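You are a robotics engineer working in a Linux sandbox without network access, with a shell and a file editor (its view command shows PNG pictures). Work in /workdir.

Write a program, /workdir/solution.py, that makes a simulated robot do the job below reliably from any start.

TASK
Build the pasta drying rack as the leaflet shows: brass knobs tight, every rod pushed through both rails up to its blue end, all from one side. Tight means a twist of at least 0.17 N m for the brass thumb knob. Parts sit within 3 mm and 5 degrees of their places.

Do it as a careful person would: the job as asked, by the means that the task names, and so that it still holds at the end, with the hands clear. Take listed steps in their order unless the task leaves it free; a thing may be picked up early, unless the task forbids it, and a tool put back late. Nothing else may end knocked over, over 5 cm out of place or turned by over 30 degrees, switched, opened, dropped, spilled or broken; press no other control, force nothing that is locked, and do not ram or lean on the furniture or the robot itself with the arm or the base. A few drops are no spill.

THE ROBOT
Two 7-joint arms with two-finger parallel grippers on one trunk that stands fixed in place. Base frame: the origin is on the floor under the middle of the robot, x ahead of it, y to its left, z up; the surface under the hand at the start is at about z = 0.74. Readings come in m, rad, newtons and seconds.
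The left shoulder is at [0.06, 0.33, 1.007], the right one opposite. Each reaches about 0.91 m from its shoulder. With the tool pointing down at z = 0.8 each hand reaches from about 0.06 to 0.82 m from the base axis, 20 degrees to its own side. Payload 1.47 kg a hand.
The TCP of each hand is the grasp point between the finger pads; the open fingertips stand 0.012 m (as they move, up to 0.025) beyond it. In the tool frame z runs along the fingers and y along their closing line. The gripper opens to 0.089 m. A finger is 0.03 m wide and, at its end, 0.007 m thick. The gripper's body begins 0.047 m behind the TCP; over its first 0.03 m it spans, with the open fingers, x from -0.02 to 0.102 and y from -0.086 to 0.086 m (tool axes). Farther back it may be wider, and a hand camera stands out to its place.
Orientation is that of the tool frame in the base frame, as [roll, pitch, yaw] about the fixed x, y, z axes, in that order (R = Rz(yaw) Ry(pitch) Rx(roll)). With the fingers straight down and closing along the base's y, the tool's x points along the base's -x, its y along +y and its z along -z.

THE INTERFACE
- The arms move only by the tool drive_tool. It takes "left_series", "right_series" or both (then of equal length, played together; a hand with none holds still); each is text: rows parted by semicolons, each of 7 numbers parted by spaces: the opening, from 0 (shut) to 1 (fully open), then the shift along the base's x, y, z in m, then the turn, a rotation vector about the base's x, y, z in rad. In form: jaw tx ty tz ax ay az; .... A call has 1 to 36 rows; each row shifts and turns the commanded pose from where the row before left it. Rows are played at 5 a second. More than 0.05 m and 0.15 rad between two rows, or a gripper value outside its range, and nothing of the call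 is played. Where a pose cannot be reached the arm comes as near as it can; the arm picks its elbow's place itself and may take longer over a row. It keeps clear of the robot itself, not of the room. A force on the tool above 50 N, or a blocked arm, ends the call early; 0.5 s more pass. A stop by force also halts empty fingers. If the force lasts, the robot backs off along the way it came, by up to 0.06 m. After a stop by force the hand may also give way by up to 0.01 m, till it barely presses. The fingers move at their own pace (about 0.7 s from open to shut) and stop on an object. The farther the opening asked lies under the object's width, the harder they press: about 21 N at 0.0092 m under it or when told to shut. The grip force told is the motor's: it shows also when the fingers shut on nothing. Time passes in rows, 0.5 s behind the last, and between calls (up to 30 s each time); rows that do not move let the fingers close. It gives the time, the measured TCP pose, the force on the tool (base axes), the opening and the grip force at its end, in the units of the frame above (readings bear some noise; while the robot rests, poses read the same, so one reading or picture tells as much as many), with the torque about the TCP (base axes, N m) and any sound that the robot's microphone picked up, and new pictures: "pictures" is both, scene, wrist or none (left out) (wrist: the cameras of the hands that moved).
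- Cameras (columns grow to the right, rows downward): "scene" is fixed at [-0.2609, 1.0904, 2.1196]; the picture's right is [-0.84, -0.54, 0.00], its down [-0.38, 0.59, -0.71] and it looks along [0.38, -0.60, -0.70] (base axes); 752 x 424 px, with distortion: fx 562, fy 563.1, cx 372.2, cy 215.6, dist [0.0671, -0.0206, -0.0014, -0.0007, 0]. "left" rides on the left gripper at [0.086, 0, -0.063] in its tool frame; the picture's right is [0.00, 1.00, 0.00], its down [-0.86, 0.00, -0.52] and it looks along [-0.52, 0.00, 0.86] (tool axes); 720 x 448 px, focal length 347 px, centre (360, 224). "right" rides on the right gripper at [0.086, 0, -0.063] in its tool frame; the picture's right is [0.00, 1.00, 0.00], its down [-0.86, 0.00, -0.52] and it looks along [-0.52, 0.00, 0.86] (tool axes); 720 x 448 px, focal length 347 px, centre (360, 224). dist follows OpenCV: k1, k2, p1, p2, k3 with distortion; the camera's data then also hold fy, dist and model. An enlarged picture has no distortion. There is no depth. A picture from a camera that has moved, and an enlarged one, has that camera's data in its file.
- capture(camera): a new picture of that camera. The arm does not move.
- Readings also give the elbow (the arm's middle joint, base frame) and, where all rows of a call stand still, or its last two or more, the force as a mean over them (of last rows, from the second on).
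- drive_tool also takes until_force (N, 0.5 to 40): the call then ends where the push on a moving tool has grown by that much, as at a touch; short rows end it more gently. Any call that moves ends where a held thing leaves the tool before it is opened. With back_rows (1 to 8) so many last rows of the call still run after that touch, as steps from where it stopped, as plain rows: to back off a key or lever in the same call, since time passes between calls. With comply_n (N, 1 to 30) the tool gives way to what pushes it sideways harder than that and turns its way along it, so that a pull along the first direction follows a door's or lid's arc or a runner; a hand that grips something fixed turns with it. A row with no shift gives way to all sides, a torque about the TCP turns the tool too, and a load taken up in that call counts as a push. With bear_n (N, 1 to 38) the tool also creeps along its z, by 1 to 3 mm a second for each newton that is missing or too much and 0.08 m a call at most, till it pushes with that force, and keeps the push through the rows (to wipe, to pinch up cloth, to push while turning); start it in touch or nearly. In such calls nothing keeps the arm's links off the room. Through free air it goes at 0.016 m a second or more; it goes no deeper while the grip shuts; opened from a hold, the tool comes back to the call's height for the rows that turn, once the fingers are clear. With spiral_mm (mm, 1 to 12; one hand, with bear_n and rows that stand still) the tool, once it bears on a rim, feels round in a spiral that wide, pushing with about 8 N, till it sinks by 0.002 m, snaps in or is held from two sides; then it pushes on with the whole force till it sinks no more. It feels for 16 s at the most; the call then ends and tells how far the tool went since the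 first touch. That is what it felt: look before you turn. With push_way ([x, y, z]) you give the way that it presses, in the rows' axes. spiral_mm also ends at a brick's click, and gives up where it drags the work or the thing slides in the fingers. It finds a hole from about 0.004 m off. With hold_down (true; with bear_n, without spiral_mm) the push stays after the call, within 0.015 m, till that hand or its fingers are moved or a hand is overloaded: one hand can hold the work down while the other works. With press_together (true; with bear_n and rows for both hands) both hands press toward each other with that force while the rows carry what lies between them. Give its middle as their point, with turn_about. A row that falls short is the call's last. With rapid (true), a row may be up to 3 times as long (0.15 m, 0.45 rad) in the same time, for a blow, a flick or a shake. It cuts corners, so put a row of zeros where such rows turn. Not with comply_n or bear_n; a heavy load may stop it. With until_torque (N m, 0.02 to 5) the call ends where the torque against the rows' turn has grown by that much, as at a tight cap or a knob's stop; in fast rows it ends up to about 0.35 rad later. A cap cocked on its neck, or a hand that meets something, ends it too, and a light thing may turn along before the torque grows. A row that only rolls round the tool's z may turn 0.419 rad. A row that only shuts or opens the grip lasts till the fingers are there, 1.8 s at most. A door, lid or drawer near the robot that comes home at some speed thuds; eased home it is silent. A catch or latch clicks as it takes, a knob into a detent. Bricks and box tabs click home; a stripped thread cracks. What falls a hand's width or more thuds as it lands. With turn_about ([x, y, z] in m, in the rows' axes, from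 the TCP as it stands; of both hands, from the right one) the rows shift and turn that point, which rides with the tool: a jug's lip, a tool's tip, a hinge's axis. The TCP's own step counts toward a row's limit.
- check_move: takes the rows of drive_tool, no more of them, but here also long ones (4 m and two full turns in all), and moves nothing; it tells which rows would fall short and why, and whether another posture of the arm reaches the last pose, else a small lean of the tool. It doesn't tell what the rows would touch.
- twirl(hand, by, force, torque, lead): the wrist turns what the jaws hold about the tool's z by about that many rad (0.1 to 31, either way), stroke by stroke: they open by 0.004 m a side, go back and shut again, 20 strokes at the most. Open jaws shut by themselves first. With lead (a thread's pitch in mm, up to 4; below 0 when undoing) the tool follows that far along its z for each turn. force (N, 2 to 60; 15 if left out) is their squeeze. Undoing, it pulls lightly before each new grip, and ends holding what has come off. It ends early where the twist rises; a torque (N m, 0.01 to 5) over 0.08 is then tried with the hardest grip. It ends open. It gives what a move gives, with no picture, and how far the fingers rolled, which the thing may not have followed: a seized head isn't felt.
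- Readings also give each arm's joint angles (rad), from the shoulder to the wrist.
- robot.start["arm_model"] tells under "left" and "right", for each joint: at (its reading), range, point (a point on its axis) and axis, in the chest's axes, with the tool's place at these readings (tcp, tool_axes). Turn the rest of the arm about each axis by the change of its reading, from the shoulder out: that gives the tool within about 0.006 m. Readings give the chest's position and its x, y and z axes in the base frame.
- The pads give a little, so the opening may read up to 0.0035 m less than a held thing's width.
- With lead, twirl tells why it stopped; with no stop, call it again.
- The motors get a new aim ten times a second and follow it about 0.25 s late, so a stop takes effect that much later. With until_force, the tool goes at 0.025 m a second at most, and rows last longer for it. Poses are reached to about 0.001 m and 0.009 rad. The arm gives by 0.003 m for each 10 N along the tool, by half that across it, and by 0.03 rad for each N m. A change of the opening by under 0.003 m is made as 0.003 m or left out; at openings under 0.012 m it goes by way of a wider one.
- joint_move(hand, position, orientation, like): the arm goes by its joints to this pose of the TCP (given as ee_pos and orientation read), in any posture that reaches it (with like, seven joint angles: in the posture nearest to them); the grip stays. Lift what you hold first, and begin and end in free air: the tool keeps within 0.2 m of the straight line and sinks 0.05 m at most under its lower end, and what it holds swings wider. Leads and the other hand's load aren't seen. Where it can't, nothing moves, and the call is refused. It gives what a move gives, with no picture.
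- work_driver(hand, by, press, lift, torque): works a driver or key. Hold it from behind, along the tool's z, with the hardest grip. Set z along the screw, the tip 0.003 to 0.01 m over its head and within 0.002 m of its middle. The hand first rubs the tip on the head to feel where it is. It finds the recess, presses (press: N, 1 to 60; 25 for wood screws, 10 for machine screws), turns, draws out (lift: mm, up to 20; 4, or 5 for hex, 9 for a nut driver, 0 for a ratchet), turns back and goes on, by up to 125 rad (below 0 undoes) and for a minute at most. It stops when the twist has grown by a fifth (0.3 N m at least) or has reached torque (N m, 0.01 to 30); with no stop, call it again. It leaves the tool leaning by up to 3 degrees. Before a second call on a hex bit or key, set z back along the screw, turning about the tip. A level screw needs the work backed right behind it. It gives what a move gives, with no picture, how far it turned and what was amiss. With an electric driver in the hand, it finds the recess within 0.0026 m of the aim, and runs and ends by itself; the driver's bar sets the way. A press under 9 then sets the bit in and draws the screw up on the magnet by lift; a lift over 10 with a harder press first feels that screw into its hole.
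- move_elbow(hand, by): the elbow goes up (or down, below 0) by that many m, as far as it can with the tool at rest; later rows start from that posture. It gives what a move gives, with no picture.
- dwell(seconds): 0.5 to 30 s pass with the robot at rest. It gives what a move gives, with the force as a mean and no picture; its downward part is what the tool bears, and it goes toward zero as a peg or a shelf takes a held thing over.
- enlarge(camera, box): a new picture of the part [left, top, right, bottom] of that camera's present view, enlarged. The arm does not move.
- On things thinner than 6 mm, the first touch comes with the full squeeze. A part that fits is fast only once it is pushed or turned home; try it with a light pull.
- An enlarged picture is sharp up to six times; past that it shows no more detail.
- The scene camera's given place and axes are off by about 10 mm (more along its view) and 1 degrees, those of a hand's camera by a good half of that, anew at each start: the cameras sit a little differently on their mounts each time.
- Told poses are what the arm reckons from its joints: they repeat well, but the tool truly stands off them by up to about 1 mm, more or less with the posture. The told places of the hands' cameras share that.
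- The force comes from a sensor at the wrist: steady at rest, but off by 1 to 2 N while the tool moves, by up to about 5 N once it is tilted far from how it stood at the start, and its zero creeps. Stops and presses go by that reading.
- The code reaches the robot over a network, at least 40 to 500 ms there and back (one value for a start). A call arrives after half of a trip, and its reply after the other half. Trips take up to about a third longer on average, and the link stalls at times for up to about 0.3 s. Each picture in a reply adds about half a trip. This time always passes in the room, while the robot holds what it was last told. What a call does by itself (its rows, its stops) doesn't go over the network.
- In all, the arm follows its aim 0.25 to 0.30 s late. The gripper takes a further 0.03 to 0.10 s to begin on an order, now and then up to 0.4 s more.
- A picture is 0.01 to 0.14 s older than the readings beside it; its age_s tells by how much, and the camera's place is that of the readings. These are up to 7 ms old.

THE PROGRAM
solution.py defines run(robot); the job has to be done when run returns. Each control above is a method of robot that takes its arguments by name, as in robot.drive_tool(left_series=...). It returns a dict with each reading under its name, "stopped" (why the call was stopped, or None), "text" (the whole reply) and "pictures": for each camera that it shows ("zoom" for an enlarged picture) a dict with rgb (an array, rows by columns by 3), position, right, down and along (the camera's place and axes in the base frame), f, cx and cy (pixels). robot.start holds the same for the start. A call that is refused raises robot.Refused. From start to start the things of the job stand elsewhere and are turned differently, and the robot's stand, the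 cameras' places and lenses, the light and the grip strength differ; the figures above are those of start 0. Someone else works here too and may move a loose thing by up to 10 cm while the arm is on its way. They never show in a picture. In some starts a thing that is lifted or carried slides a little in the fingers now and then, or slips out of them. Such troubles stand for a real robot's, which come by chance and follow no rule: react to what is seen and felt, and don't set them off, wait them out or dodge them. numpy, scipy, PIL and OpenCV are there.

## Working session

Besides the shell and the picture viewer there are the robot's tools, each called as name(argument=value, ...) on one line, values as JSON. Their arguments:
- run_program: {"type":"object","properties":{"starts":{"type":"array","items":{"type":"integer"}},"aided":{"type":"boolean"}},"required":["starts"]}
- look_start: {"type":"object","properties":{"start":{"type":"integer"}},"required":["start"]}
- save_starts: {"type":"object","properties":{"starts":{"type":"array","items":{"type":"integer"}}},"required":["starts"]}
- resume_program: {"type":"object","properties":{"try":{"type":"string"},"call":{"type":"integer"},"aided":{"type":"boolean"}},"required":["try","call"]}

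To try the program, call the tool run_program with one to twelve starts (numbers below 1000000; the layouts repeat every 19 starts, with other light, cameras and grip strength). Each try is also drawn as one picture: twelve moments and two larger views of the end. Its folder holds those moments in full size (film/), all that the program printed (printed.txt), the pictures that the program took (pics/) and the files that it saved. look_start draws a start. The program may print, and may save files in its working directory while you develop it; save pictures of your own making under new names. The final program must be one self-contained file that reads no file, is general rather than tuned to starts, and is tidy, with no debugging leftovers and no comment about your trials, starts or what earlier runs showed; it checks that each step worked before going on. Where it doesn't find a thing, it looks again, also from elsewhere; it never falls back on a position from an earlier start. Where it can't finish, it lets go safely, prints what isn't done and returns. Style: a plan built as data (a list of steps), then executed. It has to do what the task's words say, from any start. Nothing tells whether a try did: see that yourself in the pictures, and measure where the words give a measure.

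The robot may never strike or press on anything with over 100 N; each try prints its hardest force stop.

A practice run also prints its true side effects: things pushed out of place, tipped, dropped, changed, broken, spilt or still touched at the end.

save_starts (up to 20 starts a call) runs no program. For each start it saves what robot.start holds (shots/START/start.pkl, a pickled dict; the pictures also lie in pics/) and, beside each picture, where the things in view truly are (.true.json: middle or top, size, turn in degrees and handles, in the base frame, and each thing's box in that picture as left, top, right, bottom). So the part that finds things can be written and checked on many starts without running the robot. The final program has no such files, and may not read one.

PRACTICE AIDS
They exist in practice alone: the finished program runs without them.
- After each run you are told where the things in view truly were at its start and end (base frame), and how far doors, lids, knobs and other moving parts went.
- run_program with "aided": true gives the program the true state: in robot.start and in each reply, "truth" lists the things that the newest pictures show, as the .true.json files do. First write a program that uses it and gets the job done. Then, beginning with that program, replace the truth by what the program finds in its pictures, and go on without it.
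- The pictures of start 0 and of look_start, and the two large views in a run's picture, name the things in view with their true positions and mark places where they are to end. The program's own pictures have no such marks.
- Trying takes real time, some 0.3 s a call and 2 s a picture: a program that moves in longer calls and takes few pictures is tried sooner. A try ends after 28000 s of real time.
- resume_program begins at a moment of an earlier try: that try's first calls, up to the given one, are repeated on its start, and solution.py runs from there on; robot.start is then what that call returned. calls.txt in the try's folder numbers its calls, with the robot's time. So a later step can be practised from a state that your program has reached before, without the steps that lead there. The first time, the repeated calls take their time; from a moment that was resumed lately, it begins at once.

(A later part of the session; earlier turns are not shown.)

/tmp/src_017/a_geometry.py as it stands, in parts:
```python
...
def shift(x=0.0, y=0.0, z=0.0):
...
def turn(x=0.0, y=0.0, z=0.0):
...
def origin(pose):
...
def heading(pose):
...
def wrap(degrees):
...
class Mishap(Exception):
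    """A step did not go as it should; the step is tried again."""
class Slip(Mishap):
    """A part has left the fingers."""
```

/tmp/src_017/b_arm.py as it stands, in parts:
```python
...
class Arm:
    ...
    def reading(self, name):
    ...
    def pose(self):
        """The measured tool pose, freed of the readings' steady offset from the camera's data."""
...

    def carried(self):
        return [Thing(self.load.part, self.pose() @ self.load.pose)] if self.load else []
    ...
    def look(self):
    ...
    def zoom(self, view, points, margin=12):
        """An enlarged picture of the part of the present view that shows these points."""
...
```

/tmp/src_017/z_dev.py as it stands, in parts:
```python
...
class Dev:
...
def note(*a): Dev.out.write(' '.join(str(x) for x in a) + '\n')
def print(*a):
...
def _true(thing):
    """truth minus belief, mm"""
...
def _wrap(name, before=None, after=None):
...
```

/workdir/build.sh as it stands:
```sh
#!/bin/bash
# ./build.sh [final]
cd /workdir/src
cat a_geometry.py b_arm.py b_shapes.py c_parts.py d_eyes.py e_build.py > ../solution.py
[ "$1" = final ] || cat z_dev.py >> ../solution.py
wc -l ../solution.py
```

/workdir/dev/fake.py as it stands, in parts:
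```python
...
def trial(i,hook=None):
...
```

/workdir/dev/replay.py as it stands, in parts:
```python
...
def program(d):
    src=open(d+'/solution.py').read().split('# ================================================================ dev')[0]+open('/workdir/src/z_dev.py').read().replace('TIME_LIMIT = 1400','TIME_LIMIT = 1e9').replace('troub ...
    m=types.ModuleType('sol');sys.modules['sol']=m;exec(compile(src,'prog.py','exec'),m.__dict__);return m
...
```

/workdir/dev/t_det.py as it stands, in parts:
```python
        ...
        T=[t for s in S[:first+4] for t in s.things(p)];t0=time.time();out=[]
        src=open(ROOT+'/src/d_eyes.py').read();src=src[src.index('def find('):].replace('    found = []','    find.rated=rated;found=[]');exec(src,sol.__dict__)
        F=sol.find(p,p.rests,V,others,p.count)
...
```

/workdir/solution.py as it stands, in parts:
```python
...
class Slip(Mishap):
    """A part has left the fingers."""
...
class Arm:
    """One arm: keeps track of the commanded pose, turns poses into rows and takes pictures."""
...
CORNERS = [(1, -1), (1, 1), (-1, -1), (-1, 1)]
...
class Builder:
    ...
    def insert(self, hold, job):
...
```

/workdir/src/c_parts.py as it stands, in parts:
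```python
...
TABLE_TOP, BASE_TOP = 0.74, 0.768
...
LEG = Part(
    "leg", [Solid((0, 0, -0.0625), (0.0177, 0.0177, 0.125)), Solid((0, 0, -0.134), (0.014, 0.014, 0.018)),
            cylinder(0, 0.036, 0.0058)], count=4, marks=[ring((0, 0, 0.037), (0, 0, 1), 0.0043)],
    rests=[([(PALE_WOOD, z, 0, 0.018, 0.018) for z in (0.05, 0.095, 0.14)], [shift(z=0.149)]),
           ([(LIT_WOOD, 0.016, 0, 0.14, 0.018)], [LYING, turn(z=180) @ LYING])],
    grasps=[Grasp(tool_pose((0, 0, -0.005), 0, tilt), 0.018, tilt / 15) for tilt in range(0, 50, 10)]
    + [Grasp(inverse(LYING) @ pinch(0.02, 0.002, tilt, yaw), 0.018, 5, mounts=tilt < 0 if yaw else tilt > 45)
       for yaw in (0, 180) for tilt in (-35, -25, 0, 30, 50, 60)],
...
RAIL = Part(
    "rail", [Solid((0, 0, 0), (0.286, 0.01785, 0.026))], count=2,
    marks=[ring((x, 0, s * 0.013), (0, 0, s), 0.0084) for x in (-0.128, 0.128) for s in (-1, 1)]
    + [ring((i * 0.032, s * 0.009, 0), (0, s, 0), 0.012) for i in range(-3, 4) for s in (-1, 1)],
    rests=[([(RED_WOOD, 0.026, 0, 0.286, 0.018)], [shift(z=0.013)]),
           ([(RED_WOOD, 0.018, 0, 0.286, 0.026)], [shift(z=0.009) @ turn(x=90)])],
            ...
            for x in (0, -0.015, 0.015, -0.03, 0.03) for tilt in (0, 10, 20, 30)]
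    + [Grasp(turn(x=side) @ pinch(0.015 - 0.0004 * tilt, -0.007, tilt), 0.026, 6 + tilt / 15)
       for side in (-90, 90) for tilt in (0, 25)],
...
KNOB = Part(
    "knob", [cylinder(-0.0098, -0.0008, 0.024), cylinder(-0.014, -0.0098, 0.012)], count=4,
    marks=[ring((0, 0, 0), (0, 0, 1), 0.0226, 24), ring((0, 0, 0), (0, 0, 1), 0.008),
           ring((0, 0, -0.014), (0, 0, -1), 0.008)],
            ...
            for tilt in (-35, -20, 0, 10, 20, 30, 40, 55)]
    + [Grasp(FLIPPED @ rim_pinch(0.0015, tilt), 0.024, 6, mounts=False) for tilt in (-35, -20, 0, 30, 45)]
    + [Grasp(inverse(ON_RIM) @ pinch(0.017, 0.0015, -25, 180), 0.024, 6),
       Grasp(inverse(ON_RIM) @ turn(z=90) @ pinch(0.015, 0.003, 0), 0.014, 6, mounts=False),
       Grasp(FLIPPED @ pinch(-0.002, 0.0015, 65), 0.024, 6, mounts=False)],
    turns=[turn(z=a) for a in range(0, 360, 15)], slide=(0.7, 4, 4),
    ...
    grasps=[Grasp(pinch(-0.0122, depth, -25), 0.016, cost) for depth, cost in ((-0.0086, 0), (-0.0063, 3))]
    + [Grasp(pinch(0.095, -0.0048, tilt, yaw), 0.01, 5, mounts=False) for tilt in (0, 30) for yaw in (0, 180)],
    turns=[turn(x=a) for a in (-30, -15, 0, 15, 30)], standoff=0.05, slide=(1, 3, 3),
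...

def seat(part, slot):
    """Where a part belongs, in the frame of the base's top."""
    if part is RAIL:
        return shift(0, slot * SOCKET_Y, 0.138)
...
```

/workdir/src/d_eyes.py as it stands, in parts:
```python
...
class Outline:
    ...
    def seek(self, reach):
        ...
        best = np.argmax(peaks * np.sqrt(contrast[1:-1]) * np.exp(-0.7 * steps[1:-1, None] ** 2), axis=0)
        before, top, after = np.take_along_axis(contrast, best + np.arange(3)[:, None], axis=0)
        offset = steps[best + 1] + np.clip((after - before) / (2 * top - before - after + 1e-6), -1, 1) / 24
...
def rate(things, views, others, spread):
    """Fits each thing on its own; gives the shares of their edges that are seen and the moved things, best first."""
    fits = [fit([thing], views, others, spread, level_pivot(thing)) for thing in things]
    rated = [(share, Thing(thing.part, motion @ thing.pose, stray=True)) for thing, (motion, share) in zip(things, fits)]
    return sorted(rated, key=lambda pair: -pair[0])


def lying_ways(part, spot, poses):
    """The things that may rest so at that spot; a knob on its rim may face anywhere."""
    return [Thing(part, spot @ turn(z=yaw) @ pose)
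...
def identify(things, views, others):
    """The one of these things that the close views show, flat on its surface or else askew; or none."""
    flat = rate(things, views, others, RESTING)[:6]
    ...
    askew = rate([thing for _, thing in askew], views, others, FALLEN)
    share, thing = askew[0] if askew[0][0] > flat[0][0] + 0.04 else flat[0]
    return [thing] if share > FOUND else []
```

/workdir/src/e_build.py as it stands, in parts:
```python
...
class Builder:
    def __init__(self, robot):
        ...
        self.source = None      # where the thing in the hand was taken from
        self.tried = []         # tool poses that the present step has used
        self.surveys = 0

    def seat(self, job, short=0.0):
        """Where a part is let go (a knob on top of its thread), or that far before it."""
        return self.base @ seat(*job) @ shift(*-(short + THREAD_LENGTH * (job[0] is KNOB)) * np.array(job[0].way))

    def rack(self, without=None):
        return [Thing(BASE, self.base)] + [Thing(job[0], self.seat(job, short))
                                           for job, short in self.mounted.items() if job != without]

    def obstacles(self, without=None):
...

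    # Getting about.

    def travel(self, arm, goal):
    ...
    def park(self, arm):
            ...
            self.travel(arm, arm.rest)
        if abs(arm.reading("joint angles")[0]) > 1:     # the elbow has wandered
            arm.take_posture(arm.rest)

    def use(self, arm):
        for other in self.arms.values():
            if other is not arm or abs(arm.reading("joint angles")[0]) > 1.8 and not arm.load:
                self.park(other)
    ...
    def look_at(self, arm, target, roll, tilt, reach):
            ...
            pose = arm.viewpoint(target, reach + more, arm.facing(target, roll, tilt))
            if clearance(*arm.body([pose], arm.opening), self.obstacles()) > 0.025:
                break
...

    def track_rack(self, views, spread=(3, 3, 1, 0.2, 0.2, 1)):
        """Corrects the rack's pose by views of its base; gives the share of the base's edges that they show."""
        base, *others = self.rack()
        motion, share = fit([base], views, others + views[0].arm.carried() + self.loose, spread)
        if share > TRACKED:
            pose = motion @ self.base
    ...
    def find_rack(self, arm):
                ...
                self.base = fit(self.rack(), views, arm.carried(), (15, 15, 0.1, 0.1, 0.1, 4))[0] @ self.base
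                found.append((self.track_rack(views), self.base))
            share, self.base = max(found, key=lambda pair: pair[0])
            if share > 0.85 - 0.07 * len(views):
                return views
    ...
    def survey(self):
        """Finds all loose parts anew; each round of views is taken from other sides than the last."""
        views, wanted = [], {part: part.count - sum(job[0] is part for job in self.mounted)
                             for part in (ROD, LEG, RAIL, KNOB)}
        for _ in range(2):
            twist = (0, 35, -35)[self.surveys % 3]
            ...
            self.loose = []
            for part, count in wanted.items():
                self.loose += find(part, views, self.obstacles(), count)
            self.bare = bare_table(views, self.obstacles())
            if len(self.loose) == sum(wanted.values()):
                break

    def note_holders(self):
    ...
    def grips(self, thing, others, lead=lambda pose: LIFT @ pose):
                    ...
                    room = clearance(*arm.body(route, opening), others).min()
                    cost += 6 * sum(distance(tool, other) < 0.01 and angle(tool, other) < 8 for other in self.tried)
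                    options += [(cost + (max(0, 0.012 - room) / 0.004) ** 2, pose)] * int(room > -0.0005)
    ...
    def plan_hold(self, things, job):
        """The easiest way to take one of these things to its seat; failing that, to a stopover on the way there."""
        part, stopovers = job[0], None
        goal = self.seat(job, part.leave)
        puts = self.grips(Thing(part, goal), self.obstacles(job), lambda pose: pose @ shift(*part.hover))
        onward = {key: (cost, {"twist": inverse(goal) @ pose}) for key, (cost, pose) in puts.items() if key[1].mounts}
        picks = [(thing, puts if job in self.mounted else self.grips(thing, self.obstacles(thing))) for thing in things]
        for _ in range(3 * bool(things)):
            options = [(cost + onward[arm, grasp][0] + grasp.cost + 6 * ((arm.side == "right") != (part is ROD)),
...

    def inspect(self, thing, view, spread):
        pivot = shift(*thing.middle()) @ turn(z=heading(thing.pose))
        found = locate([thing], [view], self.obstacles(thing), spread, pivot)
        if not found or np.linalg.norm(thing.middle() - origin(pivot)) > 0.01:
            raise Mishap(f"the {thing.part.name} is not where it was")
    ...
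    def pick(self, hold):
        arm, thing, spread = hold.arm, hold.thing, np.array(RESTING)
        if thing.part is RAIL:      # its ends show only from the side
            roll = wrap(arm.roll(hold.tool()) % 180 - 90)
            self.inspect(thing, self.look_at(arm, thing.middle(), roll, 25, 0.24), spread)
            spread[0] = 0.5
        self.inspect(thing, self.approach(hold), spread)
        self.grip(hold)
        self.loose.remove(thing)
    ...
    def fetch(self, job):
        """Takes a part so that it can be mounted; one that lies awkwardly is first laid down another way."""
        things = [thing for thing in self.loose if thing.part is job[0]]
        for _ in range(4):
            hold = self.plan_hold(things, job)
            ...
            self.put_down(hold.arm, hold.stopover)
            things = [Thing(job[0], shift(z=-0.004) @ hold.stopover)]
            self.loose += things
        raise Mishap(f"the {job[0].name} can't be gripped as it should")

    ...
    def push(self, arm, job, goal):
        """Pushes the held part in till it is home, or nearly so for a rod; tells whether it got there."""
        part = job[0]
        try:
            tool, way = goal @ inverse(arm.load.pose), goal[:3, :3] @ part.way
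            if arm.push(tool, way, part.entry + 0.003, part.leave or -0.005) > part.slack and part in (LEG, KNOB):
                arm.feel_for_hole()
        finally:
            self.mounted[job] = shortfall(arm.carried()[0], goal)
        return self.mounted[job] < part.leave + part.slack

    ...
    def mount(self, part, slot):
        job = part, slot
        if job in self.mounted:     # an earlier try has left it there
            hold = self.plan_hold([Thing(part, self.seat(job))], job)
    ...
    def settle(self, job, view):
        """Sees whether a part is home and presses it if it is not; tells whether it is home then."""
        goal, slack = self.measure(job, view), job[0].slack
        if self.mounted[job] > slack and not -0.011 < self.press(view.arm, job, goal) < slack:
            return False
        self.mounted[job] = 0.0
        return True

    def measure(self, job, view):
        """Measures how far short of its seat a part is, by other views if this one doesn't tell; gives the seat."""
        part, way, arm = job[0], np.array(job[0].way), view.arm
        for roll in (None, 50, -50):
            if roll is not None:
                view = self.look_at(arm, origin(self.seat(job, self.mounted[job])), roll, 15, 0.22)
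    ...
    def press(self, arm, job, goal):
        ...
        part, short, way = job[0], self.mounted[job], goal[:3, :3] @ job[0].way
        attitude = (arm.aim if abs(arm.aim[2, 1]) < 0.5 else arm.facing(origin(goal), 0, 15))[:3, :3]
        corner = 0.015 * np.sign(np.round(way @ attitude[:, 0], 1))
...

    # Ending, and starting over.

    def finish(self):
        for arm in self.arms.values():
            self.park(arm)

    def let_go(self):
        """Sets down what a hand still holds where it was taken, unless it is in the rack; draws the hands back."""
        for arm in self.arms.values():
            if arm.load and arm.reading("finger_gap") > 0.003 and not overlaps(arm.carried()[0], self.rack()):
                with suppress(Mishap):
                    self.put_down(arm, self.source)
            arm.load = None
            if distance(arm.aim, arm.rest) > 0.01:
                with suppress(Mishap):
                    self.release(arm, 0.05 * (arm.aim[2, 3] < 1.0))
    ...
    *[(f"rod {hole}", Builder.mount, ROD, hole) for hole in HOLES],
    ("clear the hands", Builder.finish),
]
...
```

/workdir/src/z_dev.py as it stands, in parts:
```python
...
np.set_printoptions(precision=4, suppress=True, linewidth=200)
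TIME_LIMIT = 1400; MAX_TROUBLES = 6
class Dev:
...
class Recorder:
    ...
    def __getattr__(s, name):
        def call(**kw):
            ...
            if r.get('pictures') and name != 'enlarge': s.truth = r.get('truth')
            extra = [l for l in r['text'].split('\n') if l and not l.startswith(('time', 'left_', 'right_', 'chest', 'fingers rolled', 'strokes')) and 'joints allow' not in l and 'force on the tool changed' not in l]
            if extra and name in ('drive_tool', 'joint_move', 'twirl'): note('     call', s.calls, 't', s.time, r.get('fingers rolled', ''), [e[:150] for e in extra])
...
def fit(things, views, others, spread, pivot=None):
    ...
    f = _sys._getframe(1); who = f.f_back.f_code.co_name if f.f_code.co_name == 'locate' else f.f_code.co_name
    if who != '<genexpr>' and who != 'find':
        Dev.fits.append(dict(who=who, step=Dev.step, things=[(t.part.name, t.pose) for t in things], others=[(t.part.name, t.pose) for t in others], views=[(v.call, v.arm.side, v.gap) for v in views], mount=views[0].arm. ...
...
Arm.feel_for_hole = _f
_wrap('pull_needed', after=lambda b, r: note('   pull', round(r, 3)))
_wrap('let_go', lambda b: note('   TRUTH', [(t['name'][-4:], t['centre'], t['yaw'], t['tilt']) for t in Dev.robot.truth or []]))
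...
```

```bash
cd /workdir; python3 - <<'E'
def sub(p,pairs):
    s=open(p).read()
    for a,b in pairs:
        assert s.count(a)==1,(p,a,s.count(a))
        s=s.replace(a,b)
    open(p,'w').write(s)
sub('src/a_geometry.py',[('''    """A part has left the fingers."""
''','''    """A part has left the fingers."""


class Lack(Mishap):
    """No part of the kind that is needed has been found."""
''')])
sub('src/b_arm.py',[('''    def carried(self):''','''    def winding(self):
        """How far the shoulder or the forearm has wandered from the working posture, in radians."""
        return np.abs(self.reading("joint angles")[[0, 4]]).max()

    def carried(self):''')])
sub('src/c_parts.py',[('0.018, 5, mounts=tilt < 0','0.018, 20, mounts=tilt < 0'),('0.026, 6 + tilt / 15)','0.026, 20 + tilt / 15)'),
 ('0.024, 6, mounts=False) for tilt in','0.024, 20, mounts=False) for tilt in'),('180), 0.024, 6),','180), 0.024, 20),'),('0.014, 6, mounts=False)','0.014, 20, mounts=False)'),('65), 0.024, 6, mounts=False)','65), 0.024, 20, mounts=False)'),('0.01, 5, mounts=False)','0.01, 20, mounts=False)'),
 ('''

def seat(part, slot):''','''
LOOSE_PARTS = (ROD, LEG, RAIL, KNOB)


def seat(part, slot):''')])
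sub('src/d_eyes.py',[('''    """Fits each thing on its own; gives the shares of their edges that are seen and the moved things, best first."""
    fits = [fit([thing], views, others, spread, level_pivot(thing)) for thing in things]
    rated = [(share, Thing(thing.part, motion @ thing.pose, stray=True)) for thing, (motion, share) in zip(things, fits)]
    return sorted(rated, key=lambda pair: -pair[0])
''','''    """Fits each thing on its own; gives the shares of their edges that are seen and the moved things, best first."""
    rated = []
    for thing in things:
        motion, share = fit([thing], views, others, spread, level_pivot(thing))
        share += 0.1 * (thing.part is KNOB and thing.pose[2, 2] < -0.9)     # its underside has all edges of its top
        rated.append((share, Thing(thing.part, motion @ thing.pose, stray=True)))
    return sorted(rated, key=lambda pair: -pair[0])
'''),('''    """The one of these things that the close views show, flat on its surface or else askew; or none."""''','''    """The one of these things that the close views show best, flat on its surface or else askew, with its share."""'''),
('''    share, thing = askew[0] if askew[0][0] > flat[0][0] + 0.04 else flat[0]
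    return [thing] if share > FOUND else []
''','''    return askew[0] if askew[0][0] > flat[0][0] + 0.06 else flat[0]
''')])
sub('src/e_build.py',[
('''        self.tried = []         # tool poses''','''        self.job = None         # the part and the slot that are being worked on
        self.tried = []         # tool poses'''),
('''    # Getting about.
''','''    def missing(self, part):
        return part.count - sum(thing.part is part for thing in self.obstacles())

    # Getting about.
'''),
('''        if abs(arm.reading("joint angles")[0]) > 1:     # the elbow has wandered
''','''        if arm.winding() > 1:
'''),
('''abs(arm.reading("joint angles")[0]) > 1.8 and''','''arm.winding() > 1.8 and'''),
('''self.obstacles()) > 0.025:''','''self.obstacles() + [TABLE]) > 0.025:'''),
('''    def track_rack(self, views, spread=(3, 3, 1, 0.2, 0.2, 1)):''','''    def track_rack(self, views, least=TRACKED):'''),
('''self.loose, spread)
        if share > TRACKED:''','''self.loose, (3, 3, 1, 0.2, 0.2, 1))
        if share > least:'''),
('''found.append((self.track_rack(views), self.base))''','''found.append((self.track_rack(views, FOUND), self.base))'''),
('''share > 0.85 - 0.07 * len(views)''','''share > FOUND + 0.11 * (3 - len(views))'''),
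('''        views, wanted = [], {part: part.count - sum(job[0] is part for job in self.mounted)
                             for part in (ROD, LEG, RAIL, KNOB)}
        for _ in range(2):''','''        views, known = [], [thing.middle() for thing in self.loose if not thing.stray]

        def untouched(thing):
            return self.source is None or any(np.linalg.norm(thing.middle() - middle) < 0.008 for middle in known)

        for _ in range(2):'''),
('''            for part, count in wanted.items():
                self.loose += find(part, views, self.obstacles(), count)
            self.bare = bare_table(views, self.obstacles())
            if len(self.loose) == sum(wanted.values()):
                break
''','''            for part in LOOSE_PARTS:
                self.loose += filter(untouched, find(part, views, self.obstacles(), self.missing(part)))
            if self.job and self.job not in self.mounted and self.missing(self.job[0]):
                with suppress(Mishap):      # it may have dropped into its seat
                    self.measure(self.job, views[0])
            for part in filter(self.missing, LOOSE_PARTS):
                self.find_strays(part, views)
            self.bare = bare_table(views, self.obstacles())
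            if not any(map(self.missing, LOOSE_PARTS)):
                break

    def find_strays(self, part, views):
        """Takes a close look at the places where a missing part seems to lie."""
        base, *others = self.obstacles()
        things, doubtful = suspects(part, views, base, others), []
        while things and self.missing(part) and len(doubtful) < 4:
            near = [thing for thing in things if np.linalg.norm((thing.middle() - things[0].middle())[:2]) < 0.04]
            things = [thing for thing in things if thing not in near]
            share, thing = self.examine(near)
            if share > 0.7 and not overlaps(thing, self.loose):
                self.loose.append(thing)
            else:
                doubtful.append((share, thing))
        for share, thing in sorted(doubtful, key=lambda pair: -pair[0]):
            if share > 0.5 and self.missing(part) and not overlaps(thing, self.loose):
                self.loose.append(thing)

    def examine(self, things):
        """Looks at a place from three sides; gives the likeliest of the things that may lie there, with its share."""
        target, views = things[0].middle(), []
        arm = self.arms["left" if target[1] > 0 else "right"]
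        points = np.vstack([part_spheres(thing)[:, :3] for thing in things])
        for roll in (70, 0, -70):
            views.append(arm.zoom(self.look_at(arm, target, roll, 0, 0.32), points, margin=30))
        return identify(things, views, self.obstacles())
'''),
('''cost += 6 * sum(distance''','''cost += 4 * sum(distance'''),
('''        """The easiest way to take one of these things to its seat; failing that, to a stopover on the way there."""
''','''        """The easiest way to take one of these things to its seat; failing that, to a stopover on the way there."""
        strays = [thing for thing in things if thing.stray]
        if 0 < len(strays) < len(things):       # they may lie in the way
            with suppress(Mishap):
                return self.plan_hold(strays, job)
'''),
('''range(3 * bool(things))''','''range(3)'''),
('''    def inspect(self, thing, view, spread):
        pivot = shift(*thing.middle()) @ turn(z=heading(thing.pose))
        found = locate([thing], [view], self.obstacles(thing), spread, pivot)
        if not found or np.linalg.norm(thing.middle() - origin(pivot)) > 0.01:''','''    def inspect(self, thing, view, spread=RESTING, leeway=0.01):
        pivot = level_pivot(thing)
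        found = locate([thing], [view], self.obstacles(thing), spread, pivot)
        if not found or np.linalg.norm(thing.middle() - origin(pivot)) > leeway:'''),
('''        arm, thing, spread = hold.arm, hold.thing, np.array(RESTING)
        if thing.part is RAIL:      # its ends show only from the side
            roll = wrap(arm.roll(hold.tool()) % 180 - 90)
            self.inspect(thing, self.look_at(arm, thing.middle(), roll, 25, 0.24), spread)
            spread[0] = 0.5
        self.inspect(thing, self.approach(hold), spread)
''','''        arm, thing = hold.arm, hold.thing
        thing.stray = True
        if thing.part is RAIL:      # its ends show only from the side
            roll = wrap(arm.roll(hold.tool()) % 180 - 90)
            self.inspect(thing, self.look_at(arm, thing.middle(), roll, 25, 0.24))
            self.inspect(thing, self.approach(hold), (0.5, *RESTING[1:]), 0.004)
        else:
            self.inspect(thing, self.approach(hold))
'''),
('''        things = [thing for thing in self.loose if thing.part is job[0]]
        for _ in range(4):''','''        part = job[0]
        things = [thing for thing in self.loose if thing.part is part]
        if not things:
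            raise Lack(f"no {part.name} is to be found")
        for _ in range(4):'''),
('''            things = [Thing(job[0], shift(z=-0.004) @ hold.stopover)]
            self.loose += things
        raise Mishap(f"the {job[0].name} can't''','''            things = [Thing(part, shift(z=-0.004) @ hold.stopover, stray=True)]
            if part is KNOB:        # it may topple
                spot = shift(*things[0].middle()[:2], TABLE_TOP)
                things = [self.examine(lying_ways(part, spot, part.rests[0][1]))[1]]
            self.loose += things
        raise Mishap(f"the {part.name} can't'''),
('''        return self.mounted[job] < part.leave + part.slack''','''        return -0.004 < self.mounted[job] < part.leave + part.slack'''),
('''        job = part, slot
        if job in self.mounted: ''','''        self.job = job = part, slot
        if job in self.mounted: '''),
('''        goal, slack = self.measure(job, view), job[0].slack
        if self.mounted[job] > slack and not -0.011 < self.press(view.arm, job, goal) < slack:
            return False
        self.mounted[job] = 0.0
        return True
''','''        part, arm = job[0], view.arm
        for again in (False, True):
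            goal = self.measure(job, arm.look() if again else view)
            home = self.mounted[job] < part.slack and (again or not part.leave)
            if home or -0.011 < self.press(arm, job, goal) < part.slack:
                self.mounted[job] = 0.0
                return True
        return False
'''),
('''        part, way, arm = job[0], np.array(job[0].way), view.arm
''','''        part, way, arm = job[0], np.array(job[0].way), view.arm
        self.mounted.setdefault(job, 0.0)
'''),
('''abs(arm.aim[2, 1]) < 0.5''','''abs(arm.aim[2, 1]) < 0.7'''),
('''    # Ending, and starting over.
''','''    # Ending, and starting over.

    def check_rods(self):
        """Rods may creep back while others are pushed in; the one that stands out most is pressed home again."""
        jobs = [(ROD, hole) for hole in HOLES]
        for _ in range(5):
            view = self.look_at(self.arms["right"], origin(self.seat((ROD, 0))), -110, 25, 0.22)
            for job in jobs:
                self.measure(job, view)
            job = max(jobs, key=self.mounted.get)
            if self.mounted[job] < 0.0018:
                return
            self.mount(*job)
        raise Mishap("the rods don't stay home")
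'''),
('''        self.tried = []
        for count in range(5):
            try:
                if count and self.surveys:
                    self.survey()
                step(self, *details)
                return True
            except (Mishap, self.robot.Refused) as mishap:
                print(f"Trouble in {step.__name__}: {mishap}")
                self.let_go()
        return False''','''        self.tried, mishaps = [], []
        while len(mishaps) < 6 and mishaps.count(Lack) < 3:
            try:
                if mishaps and self.surveys:
                    self.survey()
                step(self, *details)
                return True
            except (Mishap, self.robot.Refused) as mishap:
                print(f"Trouble in {step.__name__}: {mishap}")
                mishaps.append(type(mishap))
                self.tried = [] if isinstance(mishap, Slip) else self.tried
                self.let_go()
        return False'''),
('''    ("clear the hands"''','''    ("check the rods", Builder.check_rods),
    ("clear the hands"'''),
])
sub('src/z_dev.py',[("if who != '<genexpr>' and who != 'find':","if who not in ('<genexpr>', '<listcomp>', 'find', 'rate'):"),
("_wrap('pull_needed'","""_wrap('examine', after=lambda b, r, things: note('   examine', things[0].part.name, len(things), things[0].middle().round(3), 'c', Dev.robot.calls, f'{r[0]:.2f}', r[1].middle().round(3), 'axes', r[1].pose[2, :3].round(2), 'true', _true(r[1])))
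_wrap('survey', after=lambda b, r: note('   surveyed t', Dev.robot.time, 'missing', [b.missing(p) for p in LOOSE_PARTS], 'strays', [(t.part.name, t.middle().round(3)) for t in b.loose if t.stray]))
_wrap('measure', after=lambda b, r, job, view: note('   short', job[0].name, job[1], round(b.mounted[job] * 1000, 1)))
_wrap('pull_needed'"""),
("'chest', 'fingers rolled', 'strokes'))","'chest', 'fingers rolled', 'strokes', 'stops so far', 'hardest press'))"),
("TIME_LIMIT = 1400; MAX_TROUBLES = 6","TIME_LIMIT = 1600; MAX_TROUBLES = 8")])
E
grep -h "hardest press" runs/017_start67/out.txt | head -2; ./build.sh; python3 dev/fake.py 'PRINT|Error|line |END|STRETCH|ROLL|HIGH' 0 3 2>&1 | tail -20
```

```text
1596 ../solution.py
##### 0
PRINT The rack is built.
END t 848.0 calls 405
##### 3
PRINT The rack is built.
END t 852.0 calls 405
```

```bash
cd /workdir; cat > dev/x_inject.py <<'E'

# ---- forced drops within the real flow
Dev.drop = None; Dev.todo = None
_play = Arm.play
def _p(arm, poses, openings=None, pictures="none", **options):
    if Dev.drop is not None and arm.load and len(poses) > 1 and not options:
        if Dev.drop < len(poses):
            k = max(int(Dev.drop), 0); Dev.drop = None; w = float(arm.reading('finger_gap')) + 0.006; arm.load = None
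            note('   DROP at', origin(poses[k]).round(3), 'row', k, 'of', len(poses))
            poses = poses[:k + 4]; _play(arm, poses, [0] * k + [w] * (len(poses) - k)); raise Slip('forced')
        Dev.drop -= len(poses)
    return _play(arm, poses, openings, pictures, **options)
Arm.play = _p
_fetch = Builder.fetch
def _ft(b, job):
    if Dev.todo is None:
        Dev.rng = rng = np.random.default_rng(int(Dev.robot.start['left_ee_pos'][1] * 1e4) + 1000)
        Dev.todo = [(KNOB, CORNERS[rng.integers(4)]), [(LEG, CORNERS[rng.integers(4)]), (LEG, CORNERS[rng.integers(4)]), (RAIL, (-1, 1)[rng.integers(2)]), (ROD, int(rng.integers(-3, 4)))][rng.integers(4)]]
        note('   TODO', [(p.name, s) for p, s in Dev.todo])
    Dev.drop = None
    if job in Dev.todo: Dev.todo.remove(job); Dev.drop = Dev.rng.uniform(2, 14)
    return _fetch(b, job)
Builder.fetch = _ft
_lg = Builder.let_go
def _l(b): Dev.drop = None; _lg(b)
Builder.let_go = _l
E
./build.sh; cat dev/x_inject.py >> solution.py; rm -rf /tmp/src_018; cp -r src /tmp/src_018; cat > dev/t46.py <<'E'
# offline: run the survey's stray logic against the kinematic stand-in
import sys,re,numpy as np
sys.path.insert(0,'/workdir/dev');import fake
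def hook(m,T):
    m.suspects=lambda part,v,base,o:[m.Thing(part,t.pose.copy()) for t in T if t.part is part and not m.overlaps(t,o)][:1]
    m._find=lambda part,v,o,c,*a:[t for t in T if t.part is part and not m.overlaps(t,o)][:c]
    _g=m.Builder.push
    def g(b,arm,job,goal):
        T[:]=[t for t in T if t.pose is not b.source];return _g(b,arm,job,goal)
    m.Builder.push=g
    _m=m.Builder.measure
    def ms(b,job,view):
        if sys._getframe(1).f_code.co_name=='survey': raise m.Mishap('no')
        return _m(b,job,view)
    m.Builder.measure=ms
for i in map(int,sys.argv[1:]):
    o=fake.trial(i,hook).split('\n');print('\n'.join(l[:170] for l in o if re.search('PRINT|Error|line |END|STRETCH|ROLL|HIGH|DROP|TODO|examine|surveyed',l)))
E
python3 dev/t46.py 0 3 5
```

```text
1596 ../solution.py
   TODO [('knob', (-1, 1)), ('rail', 1)]
   DROP at [0.525 0.075 0.993] row 8 of 11
PRINT Trouble in mount: forced
   examine rail 1 [0.532 0.248 0.753] c 146 0.90 [0.532 0.248 0.753] axes [0. 0. 1.] true -
   surveyed t 235.4 missing [0, 0, 0, 0] strays [('rail', array([0.532, 0.248, 0.753]))]
   DROP at [0.354 0.323 0.956] row 4 of 10
PRINT Trouble in mount: forced
   examine knob 1 [0.348 0.365 0.749] c 315 0.90 [0.348 0.365 0.749] axes [0. 0. 1.] true -
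   surveyed t 650.2 missing [0, 0, 0, 0] strays [('knob', array([0.348, 0.365, 0.749]))]
PRINT The rack is built.
END t 955.0 calls 477
   TODO [('knob', (1, 1)), ('rail', -1)]
   DROP at [0.533 0.318 0.995] row 4 of 16
PRINT Trouble in mount: forced
   examine rail 1 [0.533 0.318 0.753] c 131 0.90 [0.533 0.318 0.753] axes [0. 0. 1.] true -
   surveyed t 211.4 missing [0, 0, 0, 0] strays [('rail', array([0.533, 0.318, 0.753]))]
   DROP at [0.711 0.346 0.88 ] row 1 of 10
PRINT Trouble in mount: forced
   examine knob 1 [0.711 0.346 0.749] c 237 0.90 [0.711 0.346 0.749] axes [0. 0. 1.] true -
   surveyed t 432.2 missing [0, 0, 0, 0] strays [('knob', array([0.711, 0.346, 0.749]))]
PRINT The rack is built.
END t 958.4 calls 477
   TODO [('knob', (-1, -1)), ('leg', (-1, 1))]
   DROP at [0.588 0.345 0.929] row 3 of 4
PRINT Trouble in mount: forced
   examine leg 1 [0.588 0.345 0.826] c 115 0.90 [0.588 0.345 0.826] axes [0. 0. 1.] true -
   surveyed t 186.2 missing [0, 0, 0, 0] strays [('leg', array([0.588, 0.345, 0.826]))]
   DROP at [0.303 0.275 0.961] row 7 of 24
PRINT Trouble in mount: forced
   examine knob 1 [0.288 0.379 0.749] c 273 0.90 [0.288 0.379 0.749] axes [0. 0. 1.] true -
   surveyed t 537.8 missing [0, 0, 0, 0] strays [('knob', array([0.288, 0.379, 0.749]))]
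PRINT The rack is built.
END t 957.8 calls 474
```

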